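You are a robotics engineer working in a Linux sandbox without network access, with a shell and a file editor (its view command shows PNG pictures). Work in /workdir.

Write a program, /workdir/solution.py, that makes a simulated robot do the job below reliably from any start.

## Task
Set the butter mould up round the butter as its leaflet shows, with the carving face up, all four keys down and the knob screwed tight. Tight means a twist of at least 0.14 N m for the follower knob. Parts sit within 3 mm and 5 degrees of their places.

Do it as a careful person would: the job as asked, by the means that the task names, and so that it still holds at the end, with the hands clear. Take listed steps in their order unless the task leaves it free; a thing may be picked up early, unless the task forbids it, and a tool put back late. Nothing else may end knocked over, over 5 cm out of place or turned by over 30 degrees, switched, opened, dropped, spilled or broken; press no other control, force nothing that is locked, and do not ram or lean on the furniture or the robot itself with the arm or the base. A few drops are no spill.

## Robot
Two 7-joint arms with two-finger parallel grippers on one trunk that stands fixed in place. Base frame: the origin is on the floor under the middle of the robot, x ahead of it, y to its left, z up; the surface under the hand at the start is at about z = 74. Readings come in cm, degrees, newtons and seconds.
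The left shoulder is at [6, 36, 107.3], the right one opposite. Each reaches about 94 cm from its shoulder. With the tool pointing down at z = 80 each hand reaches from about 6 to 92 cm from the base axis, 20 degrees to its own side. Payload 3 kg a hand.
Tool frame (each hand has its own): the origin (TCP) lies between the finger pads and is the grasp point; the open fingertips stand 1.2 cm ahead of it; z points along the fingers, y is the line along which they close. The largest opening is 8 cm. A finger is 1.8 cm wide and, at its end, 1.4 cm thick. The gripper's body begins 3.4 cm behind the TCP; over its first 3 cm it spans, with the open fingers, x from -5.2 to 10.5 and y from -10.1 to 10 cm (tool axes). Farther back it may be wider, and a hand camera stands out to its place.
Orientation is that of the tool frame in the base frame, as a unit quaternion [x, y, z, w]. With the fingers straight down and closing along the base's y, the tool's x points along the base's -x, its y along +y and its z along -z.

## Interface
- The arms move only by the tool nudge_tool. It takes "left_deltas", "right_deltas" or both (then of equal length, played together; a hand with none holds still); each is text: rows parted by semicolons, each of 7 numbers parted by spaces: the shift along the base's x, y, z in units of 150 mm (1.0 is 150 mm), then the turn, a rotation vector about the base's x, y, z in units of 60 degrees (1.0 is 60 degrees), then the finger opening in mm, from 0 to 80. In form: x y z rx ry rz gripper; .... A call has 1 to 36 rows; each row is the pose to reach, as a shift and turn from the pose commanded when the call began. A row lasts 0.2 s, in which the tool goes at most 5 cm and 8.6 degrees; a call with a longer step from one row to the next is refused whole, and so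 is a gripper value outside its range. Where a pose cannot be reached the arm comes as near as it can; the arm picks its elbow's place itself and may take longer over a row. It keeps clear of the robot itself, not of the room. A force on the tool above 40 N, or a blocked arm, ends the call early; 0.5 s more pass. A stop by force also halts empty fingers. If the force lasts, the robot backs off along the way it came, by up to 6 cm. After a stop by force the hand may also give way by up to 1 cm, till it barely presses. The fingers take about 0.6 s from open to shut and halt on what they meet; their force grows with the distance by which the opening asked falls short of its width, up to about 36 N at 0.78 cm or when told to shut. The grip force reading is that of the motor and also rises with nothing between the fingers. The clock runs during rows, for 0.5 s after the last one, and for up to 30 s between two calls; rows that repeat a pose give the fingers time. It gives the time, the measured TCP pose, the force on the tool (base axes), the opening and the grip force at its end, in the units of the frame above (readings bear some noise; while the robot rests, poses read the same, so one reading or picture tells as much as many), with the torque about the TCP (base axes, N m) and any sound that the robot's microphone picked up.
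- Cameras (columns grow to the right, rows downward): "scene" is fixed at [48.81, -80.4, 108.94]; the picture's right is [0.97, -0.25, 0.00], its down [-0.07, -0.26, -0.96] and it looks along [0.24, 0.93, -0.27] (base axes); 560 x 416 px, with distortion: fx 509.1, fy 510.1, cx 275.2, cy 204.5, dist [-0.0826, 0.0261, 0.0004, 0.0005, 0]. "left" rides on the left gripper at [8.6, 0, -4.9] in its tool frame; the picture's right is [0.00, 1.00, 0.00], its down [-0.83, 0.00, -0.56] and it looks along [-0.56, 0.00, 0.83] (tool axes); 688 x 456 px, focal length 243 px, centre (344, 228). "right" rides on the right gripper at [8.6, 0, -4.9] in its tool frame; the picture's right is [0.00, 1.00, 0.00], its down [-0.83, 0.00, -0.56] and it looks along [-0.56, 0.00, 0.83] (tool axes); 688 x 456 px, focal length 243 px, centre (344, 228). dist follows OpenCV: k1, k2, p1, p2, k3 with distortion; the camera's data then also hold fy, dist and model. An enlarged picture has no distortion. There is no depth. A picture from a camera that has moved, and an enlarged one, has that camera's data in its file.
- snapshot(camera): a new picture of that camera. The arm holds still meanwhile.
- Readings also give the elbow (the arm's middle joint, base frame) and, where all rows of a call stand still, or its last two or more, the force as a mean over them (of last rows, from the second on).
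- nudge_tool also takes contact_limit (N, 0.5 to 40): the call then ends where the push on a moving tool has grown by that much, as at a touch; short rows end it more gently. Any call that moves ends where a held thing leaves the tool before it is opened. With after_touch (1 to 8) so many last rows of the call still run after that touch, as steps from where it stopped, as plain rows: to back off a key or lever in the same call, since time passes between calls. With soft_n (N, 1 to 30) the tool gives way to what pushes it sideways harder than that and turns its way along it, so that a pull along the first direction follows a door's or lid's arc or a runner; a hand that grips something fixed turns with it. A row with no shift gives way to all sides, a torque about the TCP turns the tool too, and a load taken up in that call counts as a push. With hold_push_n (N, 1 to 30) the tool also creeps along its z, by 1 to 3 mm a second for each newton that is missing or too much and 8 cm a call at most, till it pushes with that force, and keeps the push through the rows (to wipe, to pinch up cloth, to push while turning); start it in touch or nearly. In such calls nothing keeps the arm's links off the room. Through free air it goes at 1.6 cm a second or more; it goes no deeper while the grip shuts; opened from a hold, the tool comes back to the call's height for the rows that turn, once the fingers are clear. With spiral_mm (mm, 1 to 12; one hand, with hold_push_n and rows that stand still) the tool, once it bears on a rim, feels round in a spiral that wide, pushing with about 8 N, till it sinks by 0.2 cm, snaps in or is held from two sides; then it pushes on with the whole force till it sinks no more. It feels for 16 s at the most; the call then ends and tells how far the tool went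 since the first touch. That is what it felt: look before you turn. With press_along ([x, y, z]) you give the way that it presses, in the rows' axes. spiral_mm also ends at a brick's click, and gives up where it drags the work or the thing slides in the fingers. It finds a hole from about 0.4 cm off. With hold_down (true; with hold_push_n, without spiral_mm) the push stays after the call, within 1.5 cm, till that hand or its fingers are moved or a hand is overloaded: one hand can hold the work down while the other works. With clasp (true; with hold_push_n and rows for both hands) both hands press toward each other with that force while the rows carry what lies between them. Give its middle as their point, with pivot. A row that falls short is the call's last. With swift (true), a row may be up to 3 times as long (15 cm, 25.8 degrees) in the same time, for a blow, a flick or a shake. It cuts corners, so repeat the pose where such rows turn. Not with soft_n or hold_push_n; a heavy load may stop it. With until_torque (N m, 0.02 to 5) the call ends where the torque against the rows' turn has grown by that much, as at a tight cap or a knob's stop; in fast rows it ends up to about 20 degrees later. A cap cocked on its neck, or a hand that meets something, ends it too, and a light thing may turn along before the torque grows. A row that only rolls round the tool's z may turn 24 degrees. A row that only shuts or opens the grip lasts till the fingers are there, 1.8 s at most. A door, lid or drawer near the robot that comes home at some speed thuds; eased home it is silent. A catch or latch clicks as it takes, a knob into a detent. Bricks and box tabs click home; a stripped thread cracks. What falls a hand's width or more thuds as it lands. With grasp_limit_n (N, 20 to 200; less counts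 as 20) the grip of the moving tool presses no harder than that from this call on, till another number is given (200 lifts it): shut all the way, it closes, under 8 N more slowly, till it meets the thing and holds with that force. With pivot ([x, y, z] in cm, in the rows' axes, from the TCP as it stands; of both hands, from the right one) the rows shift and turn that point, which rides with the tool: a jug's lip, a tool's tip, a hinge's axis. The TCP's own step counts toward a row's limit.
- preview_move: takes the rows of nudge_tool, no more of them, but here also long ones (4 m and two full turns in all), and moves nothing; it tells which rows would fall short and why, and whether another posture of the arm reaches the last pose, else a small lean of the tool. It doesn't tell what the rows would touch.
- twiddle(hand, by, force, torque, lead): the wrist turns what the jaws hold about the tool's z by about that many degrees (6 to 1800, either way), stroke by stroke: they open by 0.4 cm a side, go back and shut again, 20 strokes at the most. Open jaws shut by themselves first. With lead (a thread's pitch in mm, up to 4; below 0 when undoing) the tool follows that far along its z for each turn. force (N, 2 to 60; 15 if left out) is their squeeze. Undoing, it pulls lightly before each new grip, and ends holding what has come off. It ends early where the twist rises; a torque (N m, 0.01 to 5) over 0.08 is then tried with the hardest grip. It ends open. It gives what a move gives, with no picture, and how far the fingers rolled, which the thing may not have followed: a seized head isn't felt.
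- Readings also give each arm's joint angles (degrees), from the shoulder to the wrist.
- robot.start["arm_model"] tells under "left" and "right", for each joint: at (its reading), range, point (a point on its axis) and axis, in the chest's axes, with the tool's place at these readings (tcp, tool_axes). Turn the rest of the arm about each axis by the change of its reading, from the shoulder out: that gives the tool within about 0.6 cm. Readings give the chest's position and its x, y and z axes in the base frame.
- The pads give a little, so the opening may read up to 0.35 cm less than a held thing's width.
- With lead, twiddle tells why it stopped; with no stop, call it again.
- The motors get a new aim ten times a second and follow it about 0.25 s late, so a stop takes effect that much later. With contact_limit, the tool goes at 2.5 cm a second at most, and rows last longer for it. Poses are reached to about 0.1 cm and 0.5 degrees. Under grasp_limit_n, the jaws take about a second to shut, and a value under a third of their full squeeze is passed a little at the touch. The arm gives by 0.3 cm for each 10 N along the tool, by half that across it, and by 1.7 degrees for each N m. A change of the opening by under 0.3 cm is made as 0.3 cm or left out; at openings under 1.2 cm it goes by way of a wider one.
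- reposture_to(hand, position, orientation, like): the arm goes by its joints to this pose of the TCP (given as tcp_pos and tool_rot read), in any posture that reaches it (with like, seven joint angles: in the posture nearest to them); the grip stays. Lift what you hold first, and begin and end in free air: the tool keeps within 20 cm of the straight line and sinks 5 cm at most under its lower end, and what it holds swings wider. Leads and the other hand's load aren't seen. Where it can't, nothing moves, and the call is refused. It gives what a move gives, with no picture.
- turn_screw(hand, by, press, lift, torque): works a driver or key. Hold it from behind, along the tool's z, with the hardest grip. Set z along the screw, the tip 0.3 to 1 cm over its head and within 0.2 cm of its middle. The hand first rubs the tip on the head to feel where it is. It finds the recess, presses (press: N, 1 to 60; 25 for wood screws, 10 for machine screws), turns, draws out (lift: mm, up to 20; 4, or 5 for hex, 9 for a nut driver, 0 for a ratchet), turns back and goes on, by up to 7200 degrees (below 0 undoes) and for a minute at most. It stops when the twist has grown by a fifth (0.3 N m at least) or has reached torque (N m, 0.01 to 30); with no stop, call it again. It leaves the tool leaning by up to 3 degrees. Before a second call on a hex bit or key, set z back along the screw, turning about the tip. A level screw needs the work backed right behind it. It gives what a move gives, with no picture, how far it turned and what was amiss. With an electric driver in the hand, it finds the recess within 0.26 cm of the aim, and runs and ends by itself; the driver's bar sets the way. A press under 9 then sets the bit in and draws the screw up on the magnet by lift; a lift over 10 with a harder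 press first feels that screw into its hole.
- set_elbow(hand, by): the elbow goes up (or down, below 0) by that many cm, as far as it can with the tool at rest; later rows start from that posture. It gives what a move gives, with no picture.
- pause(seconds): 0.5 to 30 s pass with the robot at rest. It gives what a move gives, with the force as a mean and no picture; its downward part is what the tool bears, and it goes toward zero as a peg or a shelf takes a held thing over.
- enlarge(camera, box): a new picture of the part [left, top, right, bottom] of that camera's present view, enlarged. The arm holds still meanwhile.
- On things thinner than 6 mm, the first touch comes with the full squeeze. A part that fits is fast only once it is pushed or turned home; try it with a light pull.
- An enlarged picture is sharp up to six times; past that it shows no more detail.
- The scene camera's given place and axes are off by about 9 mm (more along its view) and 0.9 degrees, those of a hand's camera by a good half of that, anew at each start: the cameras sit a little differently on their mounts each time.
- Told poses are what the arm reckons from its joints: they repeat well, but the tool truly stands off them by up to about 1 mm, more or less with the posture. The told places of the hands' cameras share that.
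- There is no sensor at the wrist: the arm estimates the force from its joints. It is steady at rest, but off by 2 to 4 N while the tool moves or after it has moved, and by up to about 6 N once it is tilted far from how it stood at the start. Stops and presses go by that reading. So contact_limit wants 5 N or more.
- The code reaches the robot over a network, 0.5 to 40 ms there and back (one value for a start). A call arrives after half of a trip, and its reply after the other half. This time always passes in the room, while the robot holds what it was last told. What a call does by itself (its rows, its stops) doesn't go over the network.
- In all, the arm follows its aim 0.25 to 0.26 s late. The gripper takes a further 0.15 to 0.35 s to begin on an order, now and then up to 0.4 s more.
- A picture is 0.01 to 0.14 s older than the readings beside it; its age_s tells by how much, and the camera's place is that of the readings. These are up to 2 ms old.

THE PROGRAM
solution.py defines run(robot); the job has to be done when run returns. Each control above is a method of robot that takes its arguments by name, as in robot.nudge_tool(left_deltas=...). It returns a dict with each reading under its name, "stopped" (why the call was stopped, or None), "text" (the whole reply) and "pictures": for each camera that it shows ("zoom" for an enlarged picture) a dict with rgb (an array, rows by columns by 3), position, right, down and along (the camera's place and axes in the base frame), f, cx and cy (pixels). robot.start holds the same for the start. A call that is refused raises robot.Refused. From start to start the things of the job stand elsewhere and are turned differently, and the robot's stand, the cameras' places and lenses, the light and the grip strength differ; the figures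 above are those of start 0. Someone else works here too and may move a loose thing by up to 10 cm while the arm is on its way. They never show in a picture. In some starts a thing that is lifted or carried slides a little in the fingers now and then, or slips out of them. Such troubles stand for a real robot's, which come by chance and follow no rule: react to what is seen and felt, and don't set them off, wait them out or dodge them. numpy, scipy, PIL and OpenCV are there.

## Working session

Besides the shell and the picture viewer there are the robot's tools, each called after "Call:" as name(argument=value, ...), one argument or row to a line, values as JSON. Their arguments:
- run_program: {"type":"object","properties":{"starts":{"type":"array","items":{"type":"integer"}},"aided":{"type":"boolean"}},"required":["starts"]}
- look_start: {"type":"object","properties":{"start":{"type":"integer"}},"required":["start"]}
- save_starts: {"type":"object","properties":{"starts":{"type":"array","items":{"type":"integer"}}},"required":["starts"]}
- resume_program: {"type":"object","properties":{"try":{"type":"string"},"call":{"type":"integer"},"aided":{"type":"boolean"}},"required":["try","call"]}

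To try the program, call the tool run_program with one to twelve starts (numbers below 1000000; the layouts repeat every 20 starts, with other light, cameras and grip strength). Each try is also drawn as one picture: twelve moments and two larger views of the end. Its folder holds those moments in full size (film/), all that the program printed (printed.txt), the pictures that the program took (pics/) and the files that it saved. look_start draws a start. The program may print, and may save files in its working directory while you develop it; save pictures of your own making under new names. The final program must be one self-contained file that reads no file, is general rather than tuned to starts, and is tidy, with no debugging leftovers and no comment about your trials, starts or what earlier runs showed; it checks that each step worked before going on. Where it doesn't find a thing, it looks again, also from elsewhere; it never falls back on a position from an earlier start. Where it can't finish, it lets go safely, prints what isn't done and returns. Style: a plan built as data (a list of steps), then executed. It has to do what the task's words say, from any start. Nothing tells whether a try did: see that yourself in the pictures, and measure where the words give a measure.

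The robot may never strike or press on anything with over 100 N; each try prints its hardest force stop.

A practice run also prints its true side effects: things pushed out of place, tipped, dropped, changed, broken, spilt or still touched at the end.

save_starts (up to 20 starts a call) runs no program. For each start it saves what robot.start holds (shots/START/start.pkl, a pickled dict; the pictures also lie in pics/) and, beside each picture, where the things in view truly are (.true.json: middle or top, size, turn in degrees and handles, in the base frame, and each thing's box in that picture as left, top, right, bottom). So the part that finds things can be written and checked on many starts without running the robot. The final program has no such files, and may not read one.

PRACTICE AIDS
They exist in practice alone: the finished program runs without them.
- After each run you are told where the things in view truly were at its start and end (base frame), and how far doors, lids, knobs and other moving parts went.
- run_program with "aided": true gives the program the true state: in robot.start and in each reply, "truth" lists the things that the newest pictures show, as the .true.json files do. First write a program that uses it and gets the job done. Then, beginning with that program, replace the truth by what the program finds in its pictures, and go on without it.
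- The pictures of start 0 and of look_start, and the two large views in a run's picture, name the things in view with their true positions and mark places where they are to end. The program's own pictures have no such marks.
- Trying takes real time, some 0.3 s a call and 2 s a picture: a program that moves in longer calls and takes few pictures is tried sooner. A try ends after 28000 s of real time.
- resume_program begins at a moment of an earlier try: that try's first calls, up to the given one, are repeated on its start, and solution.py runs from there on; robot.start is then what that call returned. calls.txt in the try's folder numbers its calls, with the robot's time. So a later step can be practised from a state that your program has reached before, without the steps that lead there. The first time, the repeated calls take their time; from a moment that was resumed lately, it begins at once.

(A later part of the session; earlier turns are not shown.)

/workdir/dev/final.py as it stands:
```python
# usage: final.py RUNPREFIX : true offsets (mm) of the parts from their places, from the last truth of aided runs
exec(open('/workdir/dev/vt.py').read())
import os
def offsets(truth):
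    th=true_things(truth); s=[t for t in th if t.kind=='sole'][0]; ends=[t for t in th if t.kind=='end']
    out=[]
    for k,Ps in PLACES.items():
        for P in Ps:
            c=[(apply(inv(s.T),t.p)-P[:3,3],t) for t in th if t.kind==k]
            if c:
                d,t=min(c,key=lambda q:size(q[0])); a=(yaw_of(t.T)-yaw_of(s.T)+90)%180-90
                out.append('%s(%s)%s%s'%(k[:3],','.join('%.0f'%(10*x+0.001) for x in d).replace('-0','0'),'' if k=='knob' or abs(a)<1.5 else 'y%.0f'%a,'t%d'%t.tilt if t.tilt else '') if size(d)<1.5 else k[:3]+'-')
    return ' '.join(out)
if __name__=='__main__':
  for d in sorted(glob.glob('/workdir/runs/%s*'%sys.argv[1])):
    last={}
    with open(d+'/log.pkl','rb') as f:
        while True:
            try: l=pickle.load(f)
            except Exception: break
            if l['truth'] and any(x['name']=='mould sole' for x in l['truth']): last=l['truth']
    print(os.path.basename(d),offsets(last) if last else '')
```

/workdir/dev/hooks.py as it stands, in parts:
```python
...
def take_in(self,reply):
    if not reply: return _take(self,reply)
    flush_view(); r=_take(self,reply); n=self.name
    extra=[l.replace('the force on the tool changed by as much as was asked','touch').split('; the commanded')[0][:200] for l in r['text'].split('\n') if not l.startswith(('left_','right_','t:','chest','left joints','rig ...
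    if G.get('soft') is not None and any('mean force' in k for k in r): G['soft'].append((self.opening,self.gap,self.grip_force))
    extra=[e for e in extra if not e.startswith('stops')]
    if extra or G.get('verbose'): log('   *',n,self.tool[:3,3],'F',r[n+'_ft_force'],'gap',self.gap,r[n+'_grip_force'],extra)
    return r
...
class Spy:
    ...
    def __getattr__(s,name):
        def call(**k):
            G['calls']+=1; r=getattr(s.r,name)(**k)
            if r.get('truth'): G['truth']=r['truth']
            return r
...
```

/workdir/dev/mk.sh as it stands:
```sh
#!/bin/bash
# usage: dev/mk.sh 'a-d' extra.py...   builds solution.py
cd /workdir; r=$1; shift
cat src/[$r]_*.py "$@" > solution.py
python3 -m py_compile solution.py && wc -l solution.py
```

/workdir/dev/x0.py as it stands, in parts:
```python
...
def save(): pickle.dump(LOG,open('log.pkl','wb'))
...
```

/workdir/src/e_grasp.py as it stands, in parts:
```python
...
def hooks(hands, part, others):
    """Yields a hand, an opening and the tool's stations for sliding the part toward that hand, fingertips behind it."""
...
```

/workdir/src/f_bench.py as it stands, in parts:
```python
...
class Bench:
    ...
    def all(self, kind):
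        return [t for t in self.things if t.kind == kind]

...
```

```bash
cd /workdir; python3 - <<'E'
s=open('dev/hooks.py').read()
s=s.replace("""    if G.get('soft') is not None and any('mean force' in k for k in r): G['soft'].append((self.opening,self.gap,self.grip_force))
""","""    if G.get('soft') is not None and G.get('last')=='pause': G['soft'].append((self.opening,self.gap,self.grip_force))
""")
s=s.replace("G['calls']+=1; r=getattr","G['calls']+=1; G['last']=name; r=getattr")
open('dev/hooks.py','w').write(s)
E
dev/mk.sh a-h dev/hooks.py; python3 dev/final.py 053_start92; grep -n '^ *>\|!!\|closings\|grip_gently\|misfit' runs/053_start92/log.txt | cut -c1-420 | head -60; grep -n 'grip ' runs/053_start89/log.txt | head -5;  grep -n '^ *>\|!!' runs/053_start89/log.txt | cut -c1-150 | head -20; tail -5 runs/053_start89/calls.txt | cut -c1-200
```

```text
1928 solution.py
053_start92 end(-1,0,0) end(0,0,0) pla(0,0,0) but(0,0,0) sid(-1,-1,0) sid(-1,0,0) key(-1,0,0) key(0,1,0) key(-1,0,0) key(0,1,0) fol(0,0,0) kno(0,0,0)
1: > survey call 0 t 0.0
13: > bring_sole_near call 19 t 53.5
16: > fit_part end 0 call 25 t 98.3
33:  misfit [v16] 0.03 [-0.01 -0.02  0.03 -0.05 -0.1  -0.18] end 140/167 true[0.1  0.06 0.  ] 
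34: > fit_part end 1 call 47 t 134.3
58:  misfit [v25] 0.05 [ 0.06 -0.01  0.01 -0.06 -0.16 -0.11] end 140/167 true[0.15 0.06 0.03] 
59: > fit_part plate 0 call 71 t 168.6
80:  misfit [v35] 0.06 [ 0.05  0.03  0.03 -0.33  0.02  0.02] pla 165/170 true[-0.09  0.14  0.03] 
81: > fit_part butter 0 call 98 t 211.3
84:  > draw_nearer butter@[ 87.75 -33.18  77.34]/106/t0 call 102 t 218.0
91:  closings 5.70>5.66/0.6 5.69>5.70/0.4 5.67>5.70/0.0 5.33>5.33/1.0 5.64>5.63/1.1 5.63>5.61/1.4 5.62>5.58/1.8 5.26>5.24/2.9 5.59>5.63/1.4 5.59>5.61/1.8 5.58>5.58/1.8 5.22>5.24/2.9 5.58>5.64/1.5 5.58>5.61/1.6 5.58>5.58/1.7 5.22>5.24/3.1
92:  grip_gently right n16 5.22 gap 5.24 N 3.1
105:  misfit [v46] 0.03 [-0.04  0.01 -0.   -0.11  0.37  0.11] but 63/65 true[-0.02  0.15  0.01] 
106: > hang_on_tenons side 0 call 203 t 373.9
125: > slide_home side 0 call 225 t 412.0
127:  misfit [v54,v55] 2.09 [-0.   -0.02 -0.04  0.1  -0.06  0.05] sid 242/276 true[0.2  0.1  0.06] 
135:  misfit [v58,v59] 0.06 [-0.   -0.   -0.05  0.26  0.03  0.02] sid 235/254 true[0.14 0.17 0.09] 
136: > hang_on_tenons side 1 call 242 t 440.8
156: > slide_home side 1 call 264 t 478.0
158:  misfit [v67,v68] 2.10 [-0.   -0.   -0.06  0.1   0.09  0.01] sid 321/363 true[0.18 0.14 0.11] 
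166:  misfit [v71,v72] 0.10 [ 0.   -0.02 -0.05 -0.07 -0.03  0.01] sid 249/295 true[0.15 0.13 0.09] 
167: > fit_part key 0 call 281 t 508.7
184:  misfit [v79] 0.05 [-0.04  0.    0.03 -0.16  0.14 -0.2 ] key 27/28 true[0.15 0.1  0.05] 
185: > fit_part key 1 call 302 t 541.6
202:  misfit [v86] 0.20 [ 0.05 -0.16 -0.13 -0.3  -0.21 -0.53] key 42/48 true[0.16 0.17 0.15] 
203: > fit_part key 2 call 323 t 575.2
220:  misfit [v93] 0.05 [ 0.01  0.01  0.05 -0.02 -0.07  0.21] key 27/28 true[ 0.17  0.06 -0.01] 
221: > fit_part key 3 call 343 t 607.4
238:  misfit [v100] 0.16 [ 0.03 -0.16 -0.08 -0.52 -0.03 -0.  ] key 41/48 true[0.11 0.22 0.13] 
239: > fit_part follower 0 call 363 t 640.8
257:  misfit [v109] 0.20 [ 0.07 -0.18  0.01  0.35 -0.26  0.  ] fol 118/131 true[-0.07  0.14 -0.03] 
258: > fit_part knob 0 call 389 t 682.7
265:  > pass_on left . call 406 t 711.8
277:  > screw_down right . call 423 t 741.3
282:  misfit [v120] 0.12 [-0.12 -0.03  0.04 -0.1   0.31 -0.01] kno 46/53 true[ 0.01  0.14 -0.05] 
283: > inspect call 437 t 911.5
285:  misfit [v121,v122] 0.08 [ 0.05  0.03  0.07  0.01 -0.41  0.03] end 173/206 true[ 0.1   0.09 -0.05] 
286:  misfit [v121,v122] 0.04 [-0.01  0.    0.02 -0.39  0.14 -0.45] end 172/216 true[0.17 0.1  0.01] 
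287:  misfit [v121,v122] 0.11 [-0.03 -0.08 -0.04  0.24 -0.02 -0.2 ] sid 192/210 true[0.12 0.1  0.07] 
288:  misfit [v121,v122] 0.25 [-0.03  0.09 -0.24  0.76  0.27 -0.46] sid 174/210 true[0.13 0.09 0.28] 
289:  misfit [v121,v122] 0.02 [ 0.02 -0.01  0.   -0.02  0.08  0.02] key 55/57 true[0.12 0.07 0.02] 
290:  misfit [v121,v122] 0.09 [-0.02  0.11  0.01  0.41  0.57 -0.05] key 87/96 true[0.19 0.08 0.03] 
291:  misfit [v121,v122] 0.05 [-0.01 -0.04 -0.    0.14 -0.15 -0.19] key 55/56 true[0.11 0.11 0.03] 
292:  misfit [v121,v122] 0.07 [ 0.04  0.1   0.    0.53 -0.42  0.19] key 82/99 true[0.14 0.11 0.04] 
293:  misfit [v121,v122] 0.15 [0.01 0.04 0.15 0.62 0.12 0.65] fol 220/235 true[ 0.18  0.1  -0.16] 
294:  misfit [v121,v122] 0.10 [ 0.    0.07  0.07 -0.    0.18 -0.15] kno 96/112 true[ 0.19  0.05 -0.04] 
295: > stand_clear call 442 t 924.2
19:  grip left 0.00 gap 1.78 N 30.3
30:  grip left 2.70 gap 2.66 N 0.0
37:  grip left 0.00 gap 1.78 N 30.0
48:  grip left 2.70 gap 2.66 N 0.1
56:  grip right 0.00 gap 5.77 N 29.7
1: > survey call 0 t 0.0
12: > bring_sole_near call 19 t 52.0
15: > fit_part end 0 call 25 t 96.1
33: > fit_part end 1 call 50 t 140.0
51: > fit_part plate 0 call 73 t 178.0
71: > fit_part butter 0 call 100 t 219.3
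315 515.5 s nudge_tool
316 517.5 s nudge_tool
317 519.3 s pause
318 520.4 s pause
319 521.4 s pause
```

```bash
cd /workdir; sed -n 71,90p runs/053_start89/log.txt | cut -c1-260; sed -n 100,125p runs/053_start89/calls.txt | cut -c1-100 | tr '\n' ';'; cat dev/bx.py | head -60
```

```text
 > fit_part butter 0 call 100 t 219.3
  examine [v34,v35] butter@[ 87.84 -19.97  77.4 ]/172/t0 but 157/172 true[-0.14 -0.03 -0.  ] 
  choose_pick butter@[ 87.84 -19.97  77.4 ]/172/t0 [right,G(p[1.  0.  2.3] z[-0.17  0.   -0.98] y[0. 1. 0.] w5.4 r0 o8.0)] J[  71.17    3.94   52.12 -158.03] 
  confirm v36 True butter@[ 87.83 -19.94  77.4 ]/172/t0 step[-0.    0.01 -0.01 -0.19 -0.05 -0.04] but 225/243 true[-0.13 -0.06  0.  ] 
  confirm v37 True butter@[ 87.84 -19.95  77.4 ]/172/t0 step[ 0.   -0.01  0.    0.03 -0.03 -0.05] but 226/243 true[-0.14 -0.05 -0.  ] 
 Traceback (most recent call last):
  File "solution.py", line 1912, in gg
    try: _gg(s,w,st)
         ~~~^^^^^^^^
  File "solution.py", line 916, in grip_gently
    raise Trouble("the fingers get no hold")
<run_path>.Trouble: the fingers get no hold

During handling of the above exception, another exception occurred:

Traceback (most recent call last):
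  File "solution.py", line 1925, in run
    try: _run(Spy(robot))
         ~~~~^^^^^^^^^^^^
  File "solution.py", line 1816, in run
100 219.3 s enlarge;101 222.8 s nudge_tool;102 222.8 s enlarge;103 226.2 s nudge_tool;104 226.2 s enlarge;105 230.0 s nudge_tool;106 230.0 s enlarge;107 233.6 s nudge_tool;108 233.6 s snapshot;109 236.5 s nudge_tool;110 238.0 s nudge_tool;111 239.2 s nudge_tool;112 241.2 s nudge_tool;113 243.1 s pause;114 244.1 s pause;115 245.1 s pause;116 246.0 s nudge_tool;117 247.2 s nudge_tool;118 249.2 s nudge_tool;119 251.1 s pause;120 252.1 s pause;121 253.1 s pause;122 254.0 s nudge_tool;123 255.2 s nudge_tool;124 257.2 s nudge_tool;125 259.1 s pause;import time, random, numpy as np
def run(robot):
    f=open('log.txt','w')
    def g(o,dz=0,**k): return robot.nudge_tool(right_deltas="0 0 %f 0 0 0 %.2f"%(dz/15,o*10),**k)
    def end(r):
        time.sleep(2); p=robot.pause(seconds=0.5); return p['right_finger_gap'],p['right_grip_force'],r['right_finger_gap']
    def two(a,s=0.31,lim=20):
        g(a+1.0,grasp_limit_n=lim); g(a+s,0.2); time.sleep(0.6); return end(g(a,-0.2))
    def staged(a,step):
        g(a+0.3+3*step,grasp_limit_n=20); g(a+0.3+3*step,0.2); return end(g(a,-0.2))
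    def only(a):
        g(a+1.0,grasp_limit_n=20); g(a+0.31); return end(g(a))
    def made(a,ask=0.12):
        g(a+1.0,grasp_limit_n=20); g(a+0.3,0.2); time.sleep(0.6); return end(g(a+ask,-0.2))
    def back(a,s=0.31,up=0.13):
        g(a+1.0,grasp_limit_n=20); g(a+s,0.2); time.sleep(0.6)
        return end(robot.nudge_tool(right_deltas="0 0 %f 0 0 0 %.2f; 0 0 %f 0 0 0 %.2f"%(-0.1/15,a*10,-0.2/15,(a+up)*10)))
    P=eval(PLAN,locals()|globals())
    w=5.37; est=[w]*3; res={k:[] for k in P}; n=0
    for i in range(N):
        k=list(P)[i%len(P)]; d,proc=P[k]
        gap,F,mid=proc(w-d)
        if F<0.5 and gap<w-0.04:
            res[k].append('T'); print('T',i,k,'w %.2f'%w,gap,mid,file=f,flush=True); n+=1
            if n>=4: break
            a=gap-0.3
            while a>2.5:
                gap,F,_=two(a)
                if F>0.9: break
                a-=0.1
            else: break
            w=gap+F/25; est=[w]
        else:
            res[k].append('B' if gap<w-d+0.02 else 'o' if F<1.2 else '.'); res.setdefault(k+'L',[]).append('%.2f/%.1f'%(gap,F))
            if res[k][-1]=='.' and n: est.append(gap+F/25); w=np.mean(est[-12:])
            res.setdefault(k+'F',[]).append((res[k][-1],F))
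    for k in P:
        print(k,''.join(res[k]),*['%s %.1f'%(c,np.mean([F for x,F in res.get(k+'F',[]) if x==c] or 0)) for c in '.B'],file=f)
        print('   ',*res.get(k+'L',[])[:10],file=f)
    print('w %.2f'%w,file=f); g(7)
```

Call:
run_program(
  starts=[89,94,96,91],
  aided=true,
)

```text
start 89: the program ran to its end; ended at 851 s after 387 calls; force stops 0; side effects: none; picture: runs/054_start89/film.png
truly, at the start (base frame, cm): mould sole middle [76.8, -2.7, 75.4], turned -91.0 degrees; mould end middle [71.3, 36.7, 78.5], turned -94.0 degrees; mould side middle [82.7, 26.9, 78.0], turned -94.0 degrees; mould end middle [70.9, 30.7, 78.5], turned -94.0 degrees; mould side middle [88.1, 26.5, 78.0], turned -94.0 degrees; mould key middle [75.9, 23.8, 77.2], turned -94.0 degrees; mould key middle [75.5, 17.8, 77.2], turned -94.0 degrees; mould key middle [70.9, 24.2, 77.2], turned -94.0 degrees; mould key middle [70.5, 18.2, 77.2], turned -94.0 degrees; carved print plate middle [76.9, -34.5, 75.8], turned -102.0 degrees; butter block middle [87.7, -20.0, 77.4], turned -8.0 degrees; mould follower middle [59.1, -24.9, 76.5], turned 54.0 degrees; follower knob middle [64.7, 25.3, 77.6], turned -79.0 degrees; mould parts board middle [75.9, -26.6, 74.6], turned -92.0 degrees; mould rack middle [76.2, 27.3, 74.9], turned -94.0 degrees; striped shirt middle [77.2, 54.6, 77.0], its own corners (two of the hem, then the upper outer ends) [[78.3, 51.4, 74.9], [79.0, 54.0, 74.1], [85.8, 60.4, 74.1], [67.2, 51.8, 74.2]], the middle of its top edge [75.5, 58.9, 74.2], 21% lying open
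truly, at the end (base frame, cm): mould sole middle [64.7, -0.4, 75.4], turned -91.0 degrees; mould end middle [64.9, 7.5, 79.5], turned 88.0 degrees; mould side middle [68.5, -0.6, 80.0], turned -92.0 degrees; mould end middle [64.5, -8.3, 79.5], turned 88.0 degrees; mould side middle [60.9, -0.3, 80.0], turned -92.0 degrees; mould key middle [60.0, 7.6, 82.0], turned 88.0 degrees; mould key middle [69.9, 7.3, 82.0], turned -92.0 degrees; mould key middle [59.5, -8.2, 82.0], turned 88.0 degrees; mould key middle [69.4, -8.5, 82.0], turned -92.0 degrees; carved print plate middle [64.7, -0.4, 77.1], turned -91.0 degrees; butter block middle [64.7, -0.5, 79.8], turned -91.0 degrees; mould follower middle [64.7, -0.5, 83.5], turned 90.0 degrees; follower knob middle [64.7, -0.5, 86.7], turned 166.0 degrees; striped shirt middle [77.2, 54.6, 77.0], its own corners (two of the hem, then the upper outer ends) [[78.3, 51.4, 74.9], [79.0, 54.0, 74.1], [85.8, 60.4, 74.1], [67.2, 51.8, 74.2]], the middle of its top edge [75.5, 58.9, 74.2], 21% lying open; mould rack middle [77.0, 27.1, 74.9], turned -94.0 degrees; mould parts board middle [75.9, -26.6, 74.6], turned -92.0 degrees
The mould is set up.

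start 94: the program ran to its end; ended at 912 s after 406 calls; force stops 0; side effects: none; picture: runs/054_start94/film.png
truly, at the start (base frame, cm): mould sole middle [77.1, -4.4, 75.4], turned -88.0 degrees; mould end middle [71.2, 39.1, 78.5], turned -89.0 degrees; mould side middle [83.3, 30.3, 78.0], turned -89.0 degrees; mould end middle [71.3, 33.1, 78.5], turned -89.0 degrees; mould side middle [88.8, 30.3, 78.0], turned -89.0 degrees; mould key middle [76.9, 26.7, 77.2], turned -89.0 degrees; mould key middle [76.9, 20.7, 77.2], turned -89.0 degrees; mould key middle [71.9, 26.6, 77.2], turned -89.0 degrees; mould key middle [71.9, 20.6, 77.2], turned -89.0 degrees; carved print plate middle [78.3, -30.5, 75.8], turned -84.0 degrees; butter block middle [90.4, -32.4, 77.4], turned -41.0 degrees; mould follower middle [65.2, -26.1, 76.8], turned -10.0 degrees; follower knob middle [59.1, 20.8, 76.2], turned -134.0 degrees; mould rack middle [76.8, 30.2, 74.9], turned -89.0 degrees
truly, at the end (base frame, cm): mould sole middle [65.0, 0.7, 75.4], turned -88.0 degrees; mould end middle [64.7, 8.6, 79.5], turned 92.0 degrees; mould side middle [68.9, 0.9, 80.0], turned -88.0 degrees; mould end middle [65.4, -7.2, 79.5], turned 92.0 degrees; mould side middle [61.2, 0.6, 80.0], turned -88.0 degrees; mould key middle [59.8, 8.4, 82.0], turned 92.0 degrees; mould key middle [69.7, 8.8, 82.0], turned -88.0 degrees; mould key middle [60.4, -7.4, 82.0], turned 92.0 degrees; mould key middle [70.3, -7.0, 82.0], turned -88.0 degrees; butter block middle [65.1, 0.7, 79.8], turned 92.0 degrees; mould follower middle [65.1, 0.8, 83.5], turned -86.0 degrees; follower knob middle [65.1, 0.8, 86.7], turned -172.0 degrees; striped shirt middle [77.2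, 54.6, 77.0], its own corners (two of the hem, then the upper outer ends) [[78.3, 51.4, 74.9], [79.0, 54.0, 74.1], [85.8, 60.4, 74.1], [67.2, 51.8, 74.2]], the middle of its top edge [75.5, 58.9, 74.2], 21% lying open; mould rack middle [77.7, 30.2, 74.9], turned -89.0 degrees; mould parts board middle [78.3, -30.5, 74.6], turned -84.0 degrees
The mould is set up.

start 96: the program ran to its end; ended at 859 s after 401 calls; force stops 0; side effects: none; picture: runs/054_start96/film.png
truly, at the start (base frame, cm): mould sole middle [72.2, -6.3, 75.4], turned -82.0 degrees; mould end middle [67.3, 30.8, 78.5], turned -92.0 degrees; mould side middle [79.0, 21.4, 78.0], turned -92.0 degrees; mould end middle [67.1, 24.8, 78.5], turned -92.0 degrees; mould side middle [84.5, 21.2, 78.0], turned -92.0 degrees; mould key middle [72.4, 18.1, 77.2], turned -92.0 degrees; mould key middle [72.2, 12.1, 77.2], turned -92.0 degrees; mould key middle [67.4, 18.3, 77.2], turned -92.0 degrees; mould key middle [67.2, 12.3, 77.2], turned -92.0 degrees; carved print plate middle [69.4, -28.2, 75.8], turned 82.0 degrees; butter block middle [84.0, -40.4, 77.3], turned -92.0 degrees; mould follower middle [55.0, -33.6, 76.6], turned 71.0 degrees; follower knob middle [61.3, 15.5, 78.0], turned -92.0 degrees; mould rack middle [72.5, 21.6, 74.9], turned -92.0 degrees; striped shirt middle [72.2, 49.6, 77.0], its own corners (two of the hem, then the upper outer ends) [[73.3, 46.4, 74.9], [74.0, 49.0, 74.1], [80.8, 55.4, 74.1], [62.2, 46.9, 74.2]], the middle of its top edge [70.5, 53.9, 74.2], 21% lying open; mould parts board middle [71.0, -31.0, 74.6], turned -90.0 degrees
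truly, at the end (base frame, cm): mould sole middle [59.0, -6.3, 75.4], turned -82.0 degrees; mould end middle [57.9, 1.6, 79.5], turned 98.0 degrees; mould side middle [62.7, -5.8, 80.0], turned -83.0 degrees; mould end middle [60.0, -14.1, 79.5], turned -82.0 degrees; mould side middle [55.2, -6.7, 80.0], turned -83.0 degrees; mould key middle [53.0, 0.9, 82.0], turned 97.0 degrees; mould key middle [62.8, 2.2, 82.0], turned -83.0 degrees; mould key middle [55.1, -14.8, 82.0], turned 97.0 degrees; mould key middle [64.9, -13.5, 82.0], turned -83.0 degrees; carved print plate middle [59.0, -6.2, 77.1], turned 98.0 degrees; butter block middle [59.0, -6.3, 79.8], turned -82.0 degrees; mould follower middle [59.0, -6.3, 83.5], turned 99.0 degrees; follower knob middle [59.0, -6.3, 86.7], turned 176.0 degrees; striped shirt middle [72.2, 49.6, 77.0], its own corners (two of the hem, then the upper outer ends) [[73.3, 46.4, 74.9], [74.0, 49.0, 74.1], [80.8, 55.4, 74.1], [62.2, 46.9, 74.2]], the middle of its top edge [70.5, 53.9, 74.2], 21% lying open; mould parts board middle [71.0, -31.0, 74.6], turned -90.0 degrees; mould rack middle [72.6, 21.6, 74.9], turned -92.0 degrees
The mould is set up.

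start 91: the program ran to its end; ended at 1015 s after 463 calls; force stops 0; side effects: none; picture: runs/054_start91/film.png
truly, at the start (base frame, cm): mould sole middle [75.0, -15.6, 75.4], turned -2.0 degrees; mould end middle [73.0, 25.5, 78.5], turned -99.0 degrees; mould side middle [83.5, 14.8, 78.0], turned -99.0 degrees; mould end middle [72.1, 19.6, 78.5], turned -99.0 degrees; mould side middle [88.9, 14.0, 78.0], turned -99.0 degrees; mould key middle [76.5, 12.3, 77.2], turned -99.0 degrees; mould key middle [75.6, 6.4, 77.2], turned -99.0 degrees; mould key middle [71.6, 13.1, 77.2], turned -99.0 degrees; mould key middle [70.7, 7.2, 77.2], turned -99.0 degrees; carved print plate middle [76.0, -36.0, 75.8], turned -90.0 degrees; butter block middle [88.5, -35.9, 77.4], turned 45.0 degrees; mould follower middle [57.6, -41.0, 76.4], turned 55.0 degrees; follower knob middle [58.4, 10.4, 75.7], turned 152.0 degrees; mould rack middle [77.1, 15.8, 74.9], turned -99.0 degrees; striped shirt middle [77.2, 44.6, 77.0], its own corners (two of the hem, then the upper outer ends) [[78.3, 41.4, 74.9], [79.0, 44.0, 74.1], [85.8, 50.4, 74.1], [67.2, 41.8, 74.2]], the middle of its top edge [75.5, 48.9, 74.2], 21% lying open; mould parts board middle [76.0, -36.0, 74.6], turned -90.0 degrees
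truly, at the end (base frame, cm): mould sole middle [57.3, -9.6, 75.4], turned -1.0 degrees; mould end middle [49.4, -9.5, 79.5], turned -1.0 degrees; mould side middle [57.3, -5.8, 80.0], turned -1.0 degrees; mould end middle [65.2, -9.7, 79.5], turned -1.0 degrees; mould side middle [57.1, -13.4, 80.0], turned -1.0 degrees; mould key middle [49.3, -14.4, 82.0], turned -1.0 degrees; mould key middle [49.5, -4.5, 82.0], turned -1.0 degrees; mould key middle [65.1, -14.6, 82.0], turned -1.0 degrees; mould key middle [65.3, -4.8, 82.0], turned -1.0 degrees; butter block middle [57.4, -9.7, 79.8], turned 0.0 degrees; mould follower middle [57.3, -9.5, 83.5], turned 0.0 degrees; follower knob middle [57.3, -9.5, 86.7], turned -19.0 degrees; striped shirt middle [77.2, 44.6, 77.0], its own corners (two of the hem, then the upper outer ends) [[78.3, 41.4, 74.9], [79.0, 44.0, 74.1], [85.8, 50.4, 74.1], [67.2, 41.8, 74.2]], the middle of its top edge [75.5, 48.9, 74.2], 21% lying open; mould parts board middle [76.0, -36.0, 74.6], turned -90.0 degrees
fit part plate 0: the right hand stopped in row 5 (right hand): the held thing left the tool; the commanded pose is now the measured one
fit part butter 0: the right hand stopped in row 2 (right hand): the held thing left the tool; the commanded pose is now the measured one
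The mould is set up.
```

```bash
cd /workdir; python3 dev/final.py 054; for s in 89 94 96 91; do echo == $s; grep -m1 'grip left 0.00' runs/054_start$s/log.txt; grep '!!\|closings\|relocate\|put_down' runs/054_start$s/log.txt | cut -c1-520 | head -12; done
```

```text
054_start89 end(0,1,0) end(0,-1,0) pla(0,0,0) but(1,0,0) sid(0,-1,0) sid(1,1,0) key(0,1,0) key(1,2,0) key(0,-2,0) key(1,0,0) fol(1,0,0) kno(1,0,0)
054_start91 end(0,0,0) end(0,0,0) pla(0,0,0) but(1,-1,0) sid(-1,-1,0) sid(-1,1,0) key(0,0,0) key(0,1,0) key(0,0,0) key(0,0,0) fol(0,1,0) kno(0,1,0)
054_start94 end(0,0,0) end(0,1,0) pla(0,1,0) but(0,1,0) sid(0,-1,0) sid(-1,2,0) key(0,0,0) key(0,1,0) key(0,0,0) key(0,1,0) fol(-1,1,0)y2 kno(-1,1,0)
054_start96 end(-1,0,0) end(0,-1,0) pla(-1,0,0) but(0,0,0) sid(-1,-1,0) sid(0,0,0) key(-1,0,0) key(0,1,0) key(0,-2,0) key(1,0,0) fol(0,0,0) kno(0,0,0)
== 89
  grip left 0.00 gap 1.78 N 29.6
  closings 5.40>5.40/0.3 5.36>5.38/2.3 5.33>5.22/3.2
== 94
  grip left 0.00 gap 1.76 N 43.0
  closings 5.40>5.42/0.3 5.36>5.38/2.0 5.33>5.32/2.2 5.31>5.18/4.5
  > relocate key@[71.92 20.57 77.23]/-89/t0 call 230 t 447.4
   > relocate rack@[76.81 30.16 74.92]/-89/t0 call 230 t 447.4
== 96
  grip left 0.00 gap 1.76 N 33.0
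  closings 5.40>5.40/0.5 5.36>5.40/0.1 5.33>5.38/2.2 5.31>5.32/1.5 5.29>5.19/4.0
== 91
  grip left 0.00 gap 1.77 N 33.4
  !! fit_part the right hand stopped in row 5 (right hand): the held thing left the tool; the commanded pose is now the measured one
  > relocate plate@[ 71.09 -28.41  74.6 ]/65/t0 call 95 t 219.7
  closings 5.40>5.44/2.7 5.36>5.43/2.9 5.33>5.41/2.2 5.31>5.37/2.9 5.29>5.37/3.0 5.26>5.35/3.1 5.24>5.27/5.4
  !! fit_part the right hand stopped in row 2 (right hand): the held thing left the tool; the commanded pose is now the measured one
  > relocate key@[70.55  7.02 77.2 ]/-99/t1 call 293 t 573.9
   > relocate rack@[77.01 15.71 74.9 ]/-99/t0 call 293 t 573.9
```

```bash
cd /workdir; cat > solution.py <<'E'
import time, numpy as np
def run(robot):
    f=open('log.txt','w')
    def g(o,dz=0,**k): return robot.nudge_tool(right_deltas="0 0 %f 0 0 0 %.2f"%(dz/15,o*10),**k)
    strength=30; width=5.4
    safe=np.interp(strength, (26, 41), (0.12, 0.2))
    sq=np.r_[0.0, np.arange(0.04, safe, 0.025), [safe] * 14, safe + 0.008 * 1.35 ** np.arange(16)]
    for s in sq:
        g(width+0.9,grasp_limit_n=20)
        g(width-s+0.31,0.2); time.sleep(0.8); r=g(width-s,-0.2); time.sleep(0.8)
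        p=[robot.pause(seconds=0.5) for _ in range(3)]
        print('%.2f>%.2f/%.1f'%(width-s,p[-1]['right_finger_gap'],np.mean([q['right_grip_force'] for q in p])),end=' ',file=f,flush=True)
    g(8)
E
```

```text
(no output)
```

Call:
resume_program(
  try="053_start89",
  call=109,
)

```text
start 89: the program ran to its end; ended at 530 s after 217 calls; force stops 0; side effects: bm butter broken; picture: runs/055_start89/film.png
truly, at the start (base frame, cm): mould sole middle [76.8, -2.7, 75.4], turned -91.0 degrees; mould end middle [71.3, 36.7, 78.5], turned -94.0 degrees; mould side middle [82.7, 26.9, 78.0], turned -94.0 degrees; mould end middle [70.9, 30.7, 78.5], turned -94.0 degrees; mould side middle [88.1, 26.5, 78.0], turned -94.0 degrees; mould key middle [75.9, 23.8, 77.2], turned -94.0 degrees; mould key middle [75.5, 17.8, 77.2], turned -94.0 degrees; mould key middle [70.9, 24.2, 77.2], turned -94.0 degrees; mould key middle [70.5, 18.2, 77.2], turned -94.0 degrees; carved print plate middle [76.9, -34.5, 75.8], turned -102.0 degrees; butter block middle [87.7, -20.0, 77.4], turned -8.0 degrees; mould follower middle [59.1, -24.9, 76.5], turned 54.0 degrees; follower knob middle [64.7, 25.3, 77.6], turned -79.0 degrees; mould parts board middle [75.9, -26.6, 74.6], turned -92.0 degrees; mould rack middle [76.2, 27.3, 74.9], turned -94.0 degrees; striped shirt middle [77.2, 54.6, 77.0], its own corners (two of the hem, then the upper outer ends) [[78.3, 51.4, 74.9], [79.0, 54.0, 74.1], [85.8, 60.4, 74.1], [67.2, 51.8, 74.2]], the middle of its top edge [75.5, 58.9, 74.2], 21% lying open
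truly, at the end (base frame, cm): mould sole middle [64.6, -0.6, 75.4], turned -91.0 degrees; mould end middle [64.8, 7.3, 79.5], turned 89.0 degrees; mould side middle [82.7, 26.9, 78.0], turned -94.0 degrees; mould end middle [64.4, -8.5, 79.5], turned 89.0 degrees; mould side middle [88.1, 26.5, 78.0], turned -94.0 degrees; mould key middle [75.9, 23.8, 77.2], turned -94.0 degrees; mould key middle [75.5, 17.8, 77.2], turned -94.0 degrees; mould key middle [70.9, 24.2, 77.2], turned -94.0 degrees; mould key middle [70.5, 18.2, 77.2], turned -94.0 degrees; carved print plate middle [64.6, -0.6, 77.1], turned -91.0 degrees; butter block middle [87.9, -20.0, 77.4], turned -8.0 degrees; mould follower middle [59.1, -24.9, 76.5], turned 54.0 degrees; follower knob middle [64.9, 25.3, 77.6], turned -18.0 degrees; mould parts board middle [75.9, -26.6, 74.6], turned -92.0 degrees; mould leaflet middle [109.8, -2.1, 87.3], turned -90.0 degrees; striped shirt middle [77.2, 54.6, 77.0], its own corners (two of the hem, then the upper outer ends) [[78.3, 51.4, 74.9], [79.0, 54.0, 74.1], [85.8, 60.4, 74.1], [67.2, 51.8, 74.2]], the middle of its top edge [75.5, 58.9, 74.2], 21% lying open
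```

```bash
cd /workdir; cat runs/055*/log.txt; dev/mk.sh a-h dev/hooks.py
```

```text
5.40>5.40/0.3 5.36>5.37/0.9 5.33>5.22/3.6 5.31>5.37/1.1 5.29>5.29/1.6 5.26>5.29/0.1 5.26>5.29/0.0 5.26>5.29/0.1 5.26>5.29/0.1 5.26>5.29/0.0 5.26>5.29/0.1 5.26>5.29/0.1 5.26>5.29/0.0 5.26>5.29/0.0 5.26>5.29/0.0 5.26>5.29/0.0 5.26>5.29/0.0 5.26>5.29/0.0 5.26>5.29/0.1 5.26>5.29/0.0 5.25>5.29/0.1 5.25>5.29/0.1 5.24>5.29/0.1 5.24>5.29/0.1 5.23>5.29/0.1 5.22>5.25/0.1 5.21>5.25/0.1 5.19>5.14/0.0 5.17>5.14/0.1 5.14>5.14/0.5 5.10>5.14/0.1 5.04>5.03/1.4 4.97>5.00/1.9 4.86>4.85/0.5 4.72>4.66/4.0 4.54>4.62/4.4 1928 solution.py
```

```bash
cd /workdir; cat > dev/bz.py <<'E'
import time, numpy as np
def run(robot):
    f=open('log.txt','w')
    def g(o,dz=0,**k): return robot.nudge_tool(right_deltas="0 0 %f 0 0 0 %.2f"%(dz/15,o*10),**k)
    res={}; low=0
    for i,a in enumerate([5.36,5.34,5.32,5.30]*35+[5.28]*25+[5.26]*25+[5.24]*20):
        g(6.3,grasp_limit_n=20)
        g(a+0.31,0.2); time.sleep(0.8); r=g(a,-0.2); time.sleep(0.8)
        p=robot.pause(seconds=0.5); gap,F=p['right_finger_gap'],p['right_grip_force']
        res.setdefault(a,[]).append((gap,F,r['right_finger_gap'],r['right_grip_force']))
        low=low+1 if F<0.45 else 0
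        if low==4: print('trigger near',i-3,file=f); break
    for a,v in res.items():
        v=np.array(v); B=v[:,0]<a-0.045
        print(a,''.join('B' if b else 'o' if F<0.45 else '.' for b,F in zip(B,v[:,1])),'plain %.2f/%.1f'%tuple(v[~B,:2].mean(0)),' '.join('%.2f/%.1f(%.2f/%.1f)'%tuple(x) for x in v[B][:5]),file=f)
    np.save('res.npy',np.array([(a,)+x for a,v in res.items() for x in v]))
    g(8)
E
cp dev/bz.py solution.py
```

```text
(no output)
```

Call:
resume_program(
  try="053_start89",
  call=109,
)

```text
start 89: the program ran to its end; ended at 1253 s after 665 calls; force stops 0; side effects: none; picture: runs/056_start89/film.png
truly, at the start (base frame, cm): mould sole middle [76.8, -2.7, 75.4], turned -91.0 degrees; mould end middle [71.3, 36.7, 78.5], turned -94.0 degrees; mould side middle [82.7, 26.9, 78.0], turned -94.0 degrees; mould end middle [70.9, 30.7, 78.5], turned -94.0 degrees; mould side middle [88.1, 26.5, 78.0], turned -94.0 degrees; mould key middle [75.9, 23.8, 77.2], turned -94.0 degrees; mould key middle [75.5, 17.8, 77.2], turned -94.0 degrees; mould key middle [70.9, 24.2, 77.2], turned -94.0 degrees; mould key middle [70.5, 18.2, 77.2], turned -94.0 degrees; carved print plate middle [76.9, -34.5, 75.8], turned -102.0 degrees; butter block middle [87.7, -20.0, 77.4], turned -8.0 degrees; mould follower middle [59.1, -24.9, 76.5], turned 54.0 degrees; follower knob middle [64.7, 25.3, 77.6], turned -79.0 degrees; mould parts board middle [75.9, -26.6, 74.6], turned -92.0 degrees; mould rack middle [76.2, 27.3, 74.9], turned -94.0 degrees; striped shirt middle [77.2, 54.6, 77.0], its own corners (two of the hem, then the upper outer ends) [[78.3, 51.4, 74.9], [79.0, 54.0, 74.1], [85.8, 60.4, 74.1], [67.2,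 51.8, 74.2]], the middle of its top edge [75.5, 58.9, 74.2], 21% lying open
truly, at the end (base frame, cm): mould sole middle [64.6, -0.6, 75.4], turned -91.0 degrees; mould end middle [64.8, 7.3, 79.5], turned 89.0 degrees; mould side middle [82.7, 26.9, 78.0], turned -94.0 degrees; mould end middle [64.4, -8.5, 79.5], turned 89.0 degrees; mould side middle [88.1, 26.5, 78.0], turned -94.0 degrees; mould key middle [75.9, 23.8, 77.2], turned -94.0 degrees; mould key middle [75.5, 17.8, 77.2], turned -94.0 degrees; mould key middle [70.9, 24.2, 77.2], turned -94.0 degrees; mould key middle [70.5, 18.2, 77.2], turned -94.0 degrees; carved print plate middle [64.6, -0.6, 77.1], turned -91.0 degrees; butter block middle [89.3, -20.1, 77.4], turned -8.0 degrees; mould follower middle [58.8, -24.8, 76.5], turned 55.0 degrees; follower knob middle [64.9, 25.3, 77.6], turned -18.0 degrees; mould parts board middle [75.9, -26.6, 74.6], turned -92.0 degrees; mould leaflet middle [109.8, -2.1, 87.3], turned -90.0 degrees; striped shirt middle [77.2, 54.6, 77.0], its own corners (two of the hem, then the upper outer ends) [[78.3, 51.4, 74.9], [79.0, 54.0, 74.1], [85.8, 60.4, 74.1], [67.2, 51.8, 74.2]], the middle of its top edge [75.5, 58.9, 74.2], 21% lying open
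```

```bash
cd /workdir; cat runs/056*/log.txt
```

```text
trigger near 162
5.36 o....o.ooo..o.....oo..........o.o.. plain 5.40/1.1 
5.34 .................B........B........ plain 5.38/2.2 5.22/3.5(5.22/3.5) 5.22/4.1(5.22/3.4)
5.32 ...BB.BBB..BB.....B....B.....B...BB plain 5.37/2.4 5.22/3.2(5.22/3.7) 5.22/3.7(5.22/3.3) 5.22/3.1(5.22/3.2) 5.22/3.1(5.22/3.3) 5.22/3.6(5.22/3.0)
5.3 ........B..B.BB.B......B.......B..B plain 5.36/2.3 5.18/3.5(5.18/3.8) 5.18/4.6(5.18/3.5) 5.22/3.7(5.22/3.4) 5.22/3.6(5.22/3.1) 5.22/3.5(5.22/3.3)
5.28 BBB...BB.....B.......Booo plain 5.33/1.8 5.22/3.4(5.22/3.4) 5.22/3.8(5.22/3.7) 5.18/4.0(5.18/4.1) 5.22/3.7(5.22/3.4) 5.22/3.8(5.22/3.3)
5.26 o plain 5.25/0.1 
```

```bash
cd /workdir; sed -i 's/\]\*35+\[5.28\]\*25+\[5.26\]\*25+\[5.24\]\*20/]*20+[5.28]*15+[5.26]*15+[5.24]*15+[5.22]*15/; s/v\[B\]\[:5\]/v[B][:3]/' dev/bz.py; cp dev/bz.py solution.py; grep -n -m3 -B7 pause runs/054_start94/calls.txt | head -9 | tr '\n' ';'
```

```text
105-105 229.2 s enlarge;106-106 232.8 s nudge_tool;107-107 232.8 s snapshot;108-108 235.6 s nudge_tool;109-109 237.1 s nudge_tool;110-110 238.3 s nudge_tool;111-111 240.4 s nudge_tool;112:112 242.2 s pause;113:113 243.2 s pause;
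```

Call:
resume_program(
  try="019_start42",
  call=117,
)

```text
start 42: the program ran to its end; ended at 674 s after 269 calls; force stops 0; side effects: none; picture: runs/057_start42/film.png
truly, at the start (base frame, cm): mould sole middle [74.1, -0.3, 75.4], turned -100.0 degrees; mould end middle [66.6, 37.2, 78.5], turned -92.0 degrees; mould side middle [78.3, 27.8, 78.0], turned -92.0 degrees; mould end middle [66.4, 31.2, 78.5], turned -92.0 degrees; mould side middle [83.8, 27.6, 78.0], turned -92.0 degrees; mould key middle [71.7, 24.5, 77.2], turned -92.0 degrees; mould key middle [71.5, 18.5, 77.2], turned -92.0 degrees; mould key middle [66.7, 24.7, 77.2], turned -92.0 degrees; mould key middle [66.5, 18.7, 77.2], turned -92.0 degrees; carved print plate middle [69.1, -35.7, 75.8], turned -27.0 degrees; butter block middle [87.9, -25.2, 76.8], turned 91.0 degrees; mould follower middle [52.5, -29.9, 76.4], turned -11.0 degrees; follower knob middle [59.7, 19.0, 77.6], turned -74.0 degrees; mould parts board middle [71.4, -27.5, 74.6], turned -89.0 degrees
truly, at the end (base frame, cm): mould sole middle [63.9, -0.4, 75.4], turned -100.0 degrees; mould end middle [65.3, 7.4, 79.5], turned 80.0 degrees; mould side middle [78.3, 27.8, 78.0], turned -92.0 degrees; mould end middle [62.5, -8.1, 79.5], turned 80.0 degrees; mould side middle [83.8, 27.6, 78.0], turned -92.0 degrees; mould key middle [71.7, 24.5, 77.2], turned -92.0 degrees; mould key middle [71.5, 18.5, 77.2], turned -92.0 degrees; mould key middle [66.7, 24.7, 77.2], turned -92.0 degrees; mould key middle [66.5, 18.7, 77.2], turned -92.0 degrees; carved print plate middle [63.9, -0.4, 77.1], turned -100.0 degrees; butter block middle [79.5, -25.3, 77.4], turned 91.0 degrees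; mould follower middle [52.4, -29.9, 76.4], turned -11.0 degrees; follower knob middle [60.0, 19.1, 77.6], turned -12.0 degrees; mould parts board middle [71.3, -27.5, 74.6], turned -88.0 degrees; mould leaflet middle [101.4, -6.1, 87.3], turned -91.0 degrees; striped shirt middle [72.2, 54.6, 77.0], its own corners (two of the hem, then the upper outer ends) [[73.3, 51.4, 74.9], [74.0, 54.0, 74.1], [80.8, 60.4, 74.1], [62.2, 51.9, 74.2]], the middle of its top edge [70.5, 58.9, 74.2], 21% lying open
```

```bash
cd /workdir; cat runs/057*/log.txt
```

```text
trigger near 63
5.36 o.o.oo.oo..o.oo.o plain 5.38/0.4 
5.34 ..oo..o.ooo...ooo plain 5.36/0.5 
5.32 ..oo.oooo...ooo.o plain 5.36/0.5 
5.3 ...............B plain 5.33/1.6 5.25/0.1(4.95/13.7)
```

```bash
cd /workdir; cat > dev/bw.py <<'E'
import time, numpy as np
def run(robot):
    f=open('log.txt','w')
    def g(o,dz=0,**k): return robot.nudge_tool(right_deltas="0 0 %f 0 0 0 %.2f"%(dz/15,o*10),**k)
    def S(r): return '%.2f/%.1f'%(r['right_finger_gap'],r['right_grip_force'])
    def lift(o):
        f0=robot.pause(seconds=0.5)['right_ft_force'][2]
        r=robot.nudge_tool(right_deltas=';'.join("0 0 %f 0 0 0 %.2f"%(z/15,o*10) for z in (0.3,0.6,1,1.5)))
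        p=robot.pause(seconds=8); 
        q=robot.nudge_tool(right_deltas=';'.join("0 0 %f 0 0 0 %.2f"%(-z/15,o*10) for z in (0.5,0.9,1.2,1.5)))
        return 'lift %s %s dF %.1f %s'%(S(r),S(p),p['right_ft_force'][2]-f0,r['stopped'])
    for a in ASK:
        g(6.3,grasp_limit_n=20)
        if a>0: g(a+0.31 if a>5.1 else 5.5,0.2); time.sleep(0.8); r=g(a,-0.2)
        else: r=g(0,grasp_limit_n=20)
        out=[S(r)]+[S(robot.pause(seconds=s)) for s in (0.5,0.5,2)]
        print(a,*out,lift(a),file=f,flush=True)
    g(8)
E
(echo 'ASK=[5.28,5.26,5.24,5.2,5.15,5.1,5.05,5.0,4.95,4.9,4.8,0]'; cat dev/bw.py) > solution.py
```

```text
(no output)
```

Call:
resume_program(
  try="019_start42",
  call=117,
)

```text
start 42: the program ran to its end; ended at 513 s after 120 calls; force stops 0; side effects: bm butter broken; picture: runs/058_start42/film.png
truly, at the start (base frame, cm): mould sole middle [74.1, -0.3, 75.4], turned -100.0 degrees; mould end middle [66.6, 37.2, 78.5], turned -92.0 degrees; mould side middle [78.3, 27.8, 78.0], turned -92.0 degrees; mould end middle [66.4, 31.2, 78.5], turned -92.0 degrees; mould side middle [83.8, 27.6, 78.0], turned -92.0 degrees; mould key middle [71.7, 24.5, 77.2], turned -92.0 degrees; mould key middle [71.5, 18.5, 77.2], turned -92.0 degrees; mould key middle [66.7, 24.7, 77.2], turned -92.0 degrees; mould key middle [66.5, 18.7, 77.2], turned -92.0 degrees; carved print plate middle [69.1, -35.7, 75.8], turned -27.0 degrees; butter block middle [87.9, -25.2, 76.8], turned 91.0 degrees; mould follower middle [52.5, -29.9, 76.4], turned -11.0 degrees; follower knob middle [59.7, 19.0, 77.6], turned -74.0 degrees; mould parts board middle [71.4, -27.5, 74.6], turned -89.0 degrees
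truly, at the end (base frame, cm): mould sole middle [63.9, -0.4, 75.4], turned -100.0 degrees; mould end middle [65.3, 7.4, 79.5], turned 80.0 degrees; mould side middle [78.3, 27.8, 78.0], turned -92.0 degrees; mould end middle [62.5, -8.1, 79.5], turned 80.0 degrees; mould side middle [83.8, 27.6, 78.0], turned -92.0 degrees; mould key middle [71.7, 24.5, 77.2], turned -92.0 degrees; mould key middle [71.5, 18.5, 77.2], turned -92.0 degrees; mould key middle [66.7, 24.7, 77.2], turned -92.0 degrees; mould key middle [66.5, 18.7, 77.2], turned -92.0 degrees; carved print plate middle [63.9, -0.4, 77.1], turned -100.0 degrees; butter block middle [79.6, -25.4, 77.4], turned 91.0 degrees; mould follower middle [52.5, -29.9, 76.4], turned -11.0 degrees; follower knob middle [60.0, 19.1, 77.6], turned -12.0 degrees; mould parts board middle [71.4, -27.5, 74.6], turned -88.0 degrees; mould leaflet middle [101.4, -6.1, 87.3], turned -91.0 degrees; striped shirt middle [72.2, 54.6, 77.0], its own corners (two of the hem, then the upper outer ends) [[73.3, 51.4, 74.9], [74.0, 54.0, 74.1], [80.8, 60.4, 74.1], [62.2, 51.9, 74.2]], the middle of its top edge [70.5, 58.9, 74.2], 21% lying open
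```

```bash
cd /workdir; cat runs/058*/log.txt
```

```text
5.28 5.27/0.1 5.30/0.5 5.30/1.0 5.30/0.7 lift 5.30/0.9 5.29/1.3 dF -1.9 None
5.26 5.32/2.2 5.32/2.0 5.32/2.1 5.32/2.1 lift 5.29/1.0 5.30/1.8 dF -3.1 None
5.24 5.27/1.3 5.25/1.2 5.25/0.8 5.27/1.1 lift 5.29/1.6 5.32/2.4 dF 0.5 None
5.2 4.90/14.2 5.24/1.1 5.24/0.7 5.24/0.5 lift 5.24/0.6 5.29/2.9 dF -3.0 None
5.15 4.86/14.8 5.19/5.7 5.17/2.3 5.17/1.2 lift 5.19/2.0 5.25/3.1 dF -1.8 None
5.1 4.81/15.2 5.15/1.0 4.79/14.2 5.13/1.2 lift 5.08/0.1 5.13/1.9 dF -3.1 None
5.05 4.78/15.4 5.12/1.1 5.08/0.7 5.08/1.6 lift 5.10/1.7 5.13/2.6 dF -1.3 None
5.0 5.03/1.9 5.05/2.2 5.05/2.3 5.05/2.5 lift 5.07/2.1 5.03/2.2 dF -4.5 None
4.95 5.00/3.5 5.00/3.3 5.00/3.5 5.00/3.2 lift 5.00/2.9 5.00/3.1 dF -4.7 None
4.9 4.96/3.8 4.96/4.1 4.96/4.1 4.96/3.9 lift 4.96/3.7 4.96/3.8 dF -5.9 None
4.8 4.90/4.3 4.93/5.2 4.93/4.8 4.93/5.1 lift 4.93/4.8 4.93/5.2 dF -6.0 None
0 4.33/19.3 4.33/19.0 4.33/19.2 4.33/18.5 lift 4.33/19.3 4.33/19.3 dF -4.1 None
```

```bash
cd /workdir; cat > dev/bw.py <<'E'
import time, numpy as np
def run(robot):
    f=open('log.txt','w')
    def g(o,dz=0,**k): return robot.nudge_tool(right_deltas="0 0 %f 0 0 0 %.2f"%(dz/15,o*10),**k)
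    def S(r): return '%.2f/%.1f'%(r['right_finger_gap'],r['right_grip_force'])
    def lift(o):
        out=[]
        r=robot.nudge_tool(right_deltas=';'.join("0 0 %f 0 0 0 %.2f"%(z/15,o*10) for z in (0.2,0.4,0.6))); out.append(S(r))
        for k in range(5):
            r=robot.nudge_tool(right_deltas=';'.join("0 0 %f 0 0 0 %.2f"%(z/15,o*10) for z in (0.3,0.6,0.6,0.3,0))); out.append(S(r)+('!' if r['stopped'] else ''))
            time.sleep(2)
        q=robot.nudge_tool(right_deltas=';'.join("0 0 %f 0 0 0 %.2f"%(-z/15,o*10) for z in (0.2,0.4,0.6)))
        return 'lift '+' '.join(out)
    a=A0
    for i in range(N):
        g(6.3,grasp_limit_n=20)
        g(6.3,0.2); r=g(a,-0.2)
        R=[r]+[robot.pause(seconds=s) for s in (0.5,0.5,0.5)]
        ok=all(2.9<x['right_grip_force']<9 for x in R[1:])
        print('%.2f'%a,*map(S,R),lift(a) if ok else '',file=f,flush=True)
        if not ok: a-=0.05
        if a<4.75: break
    g(8)
E
(echo 'A0=5.1;N=16'; cat dev/bw.py) > solution.py
```

```text
(no output)
```

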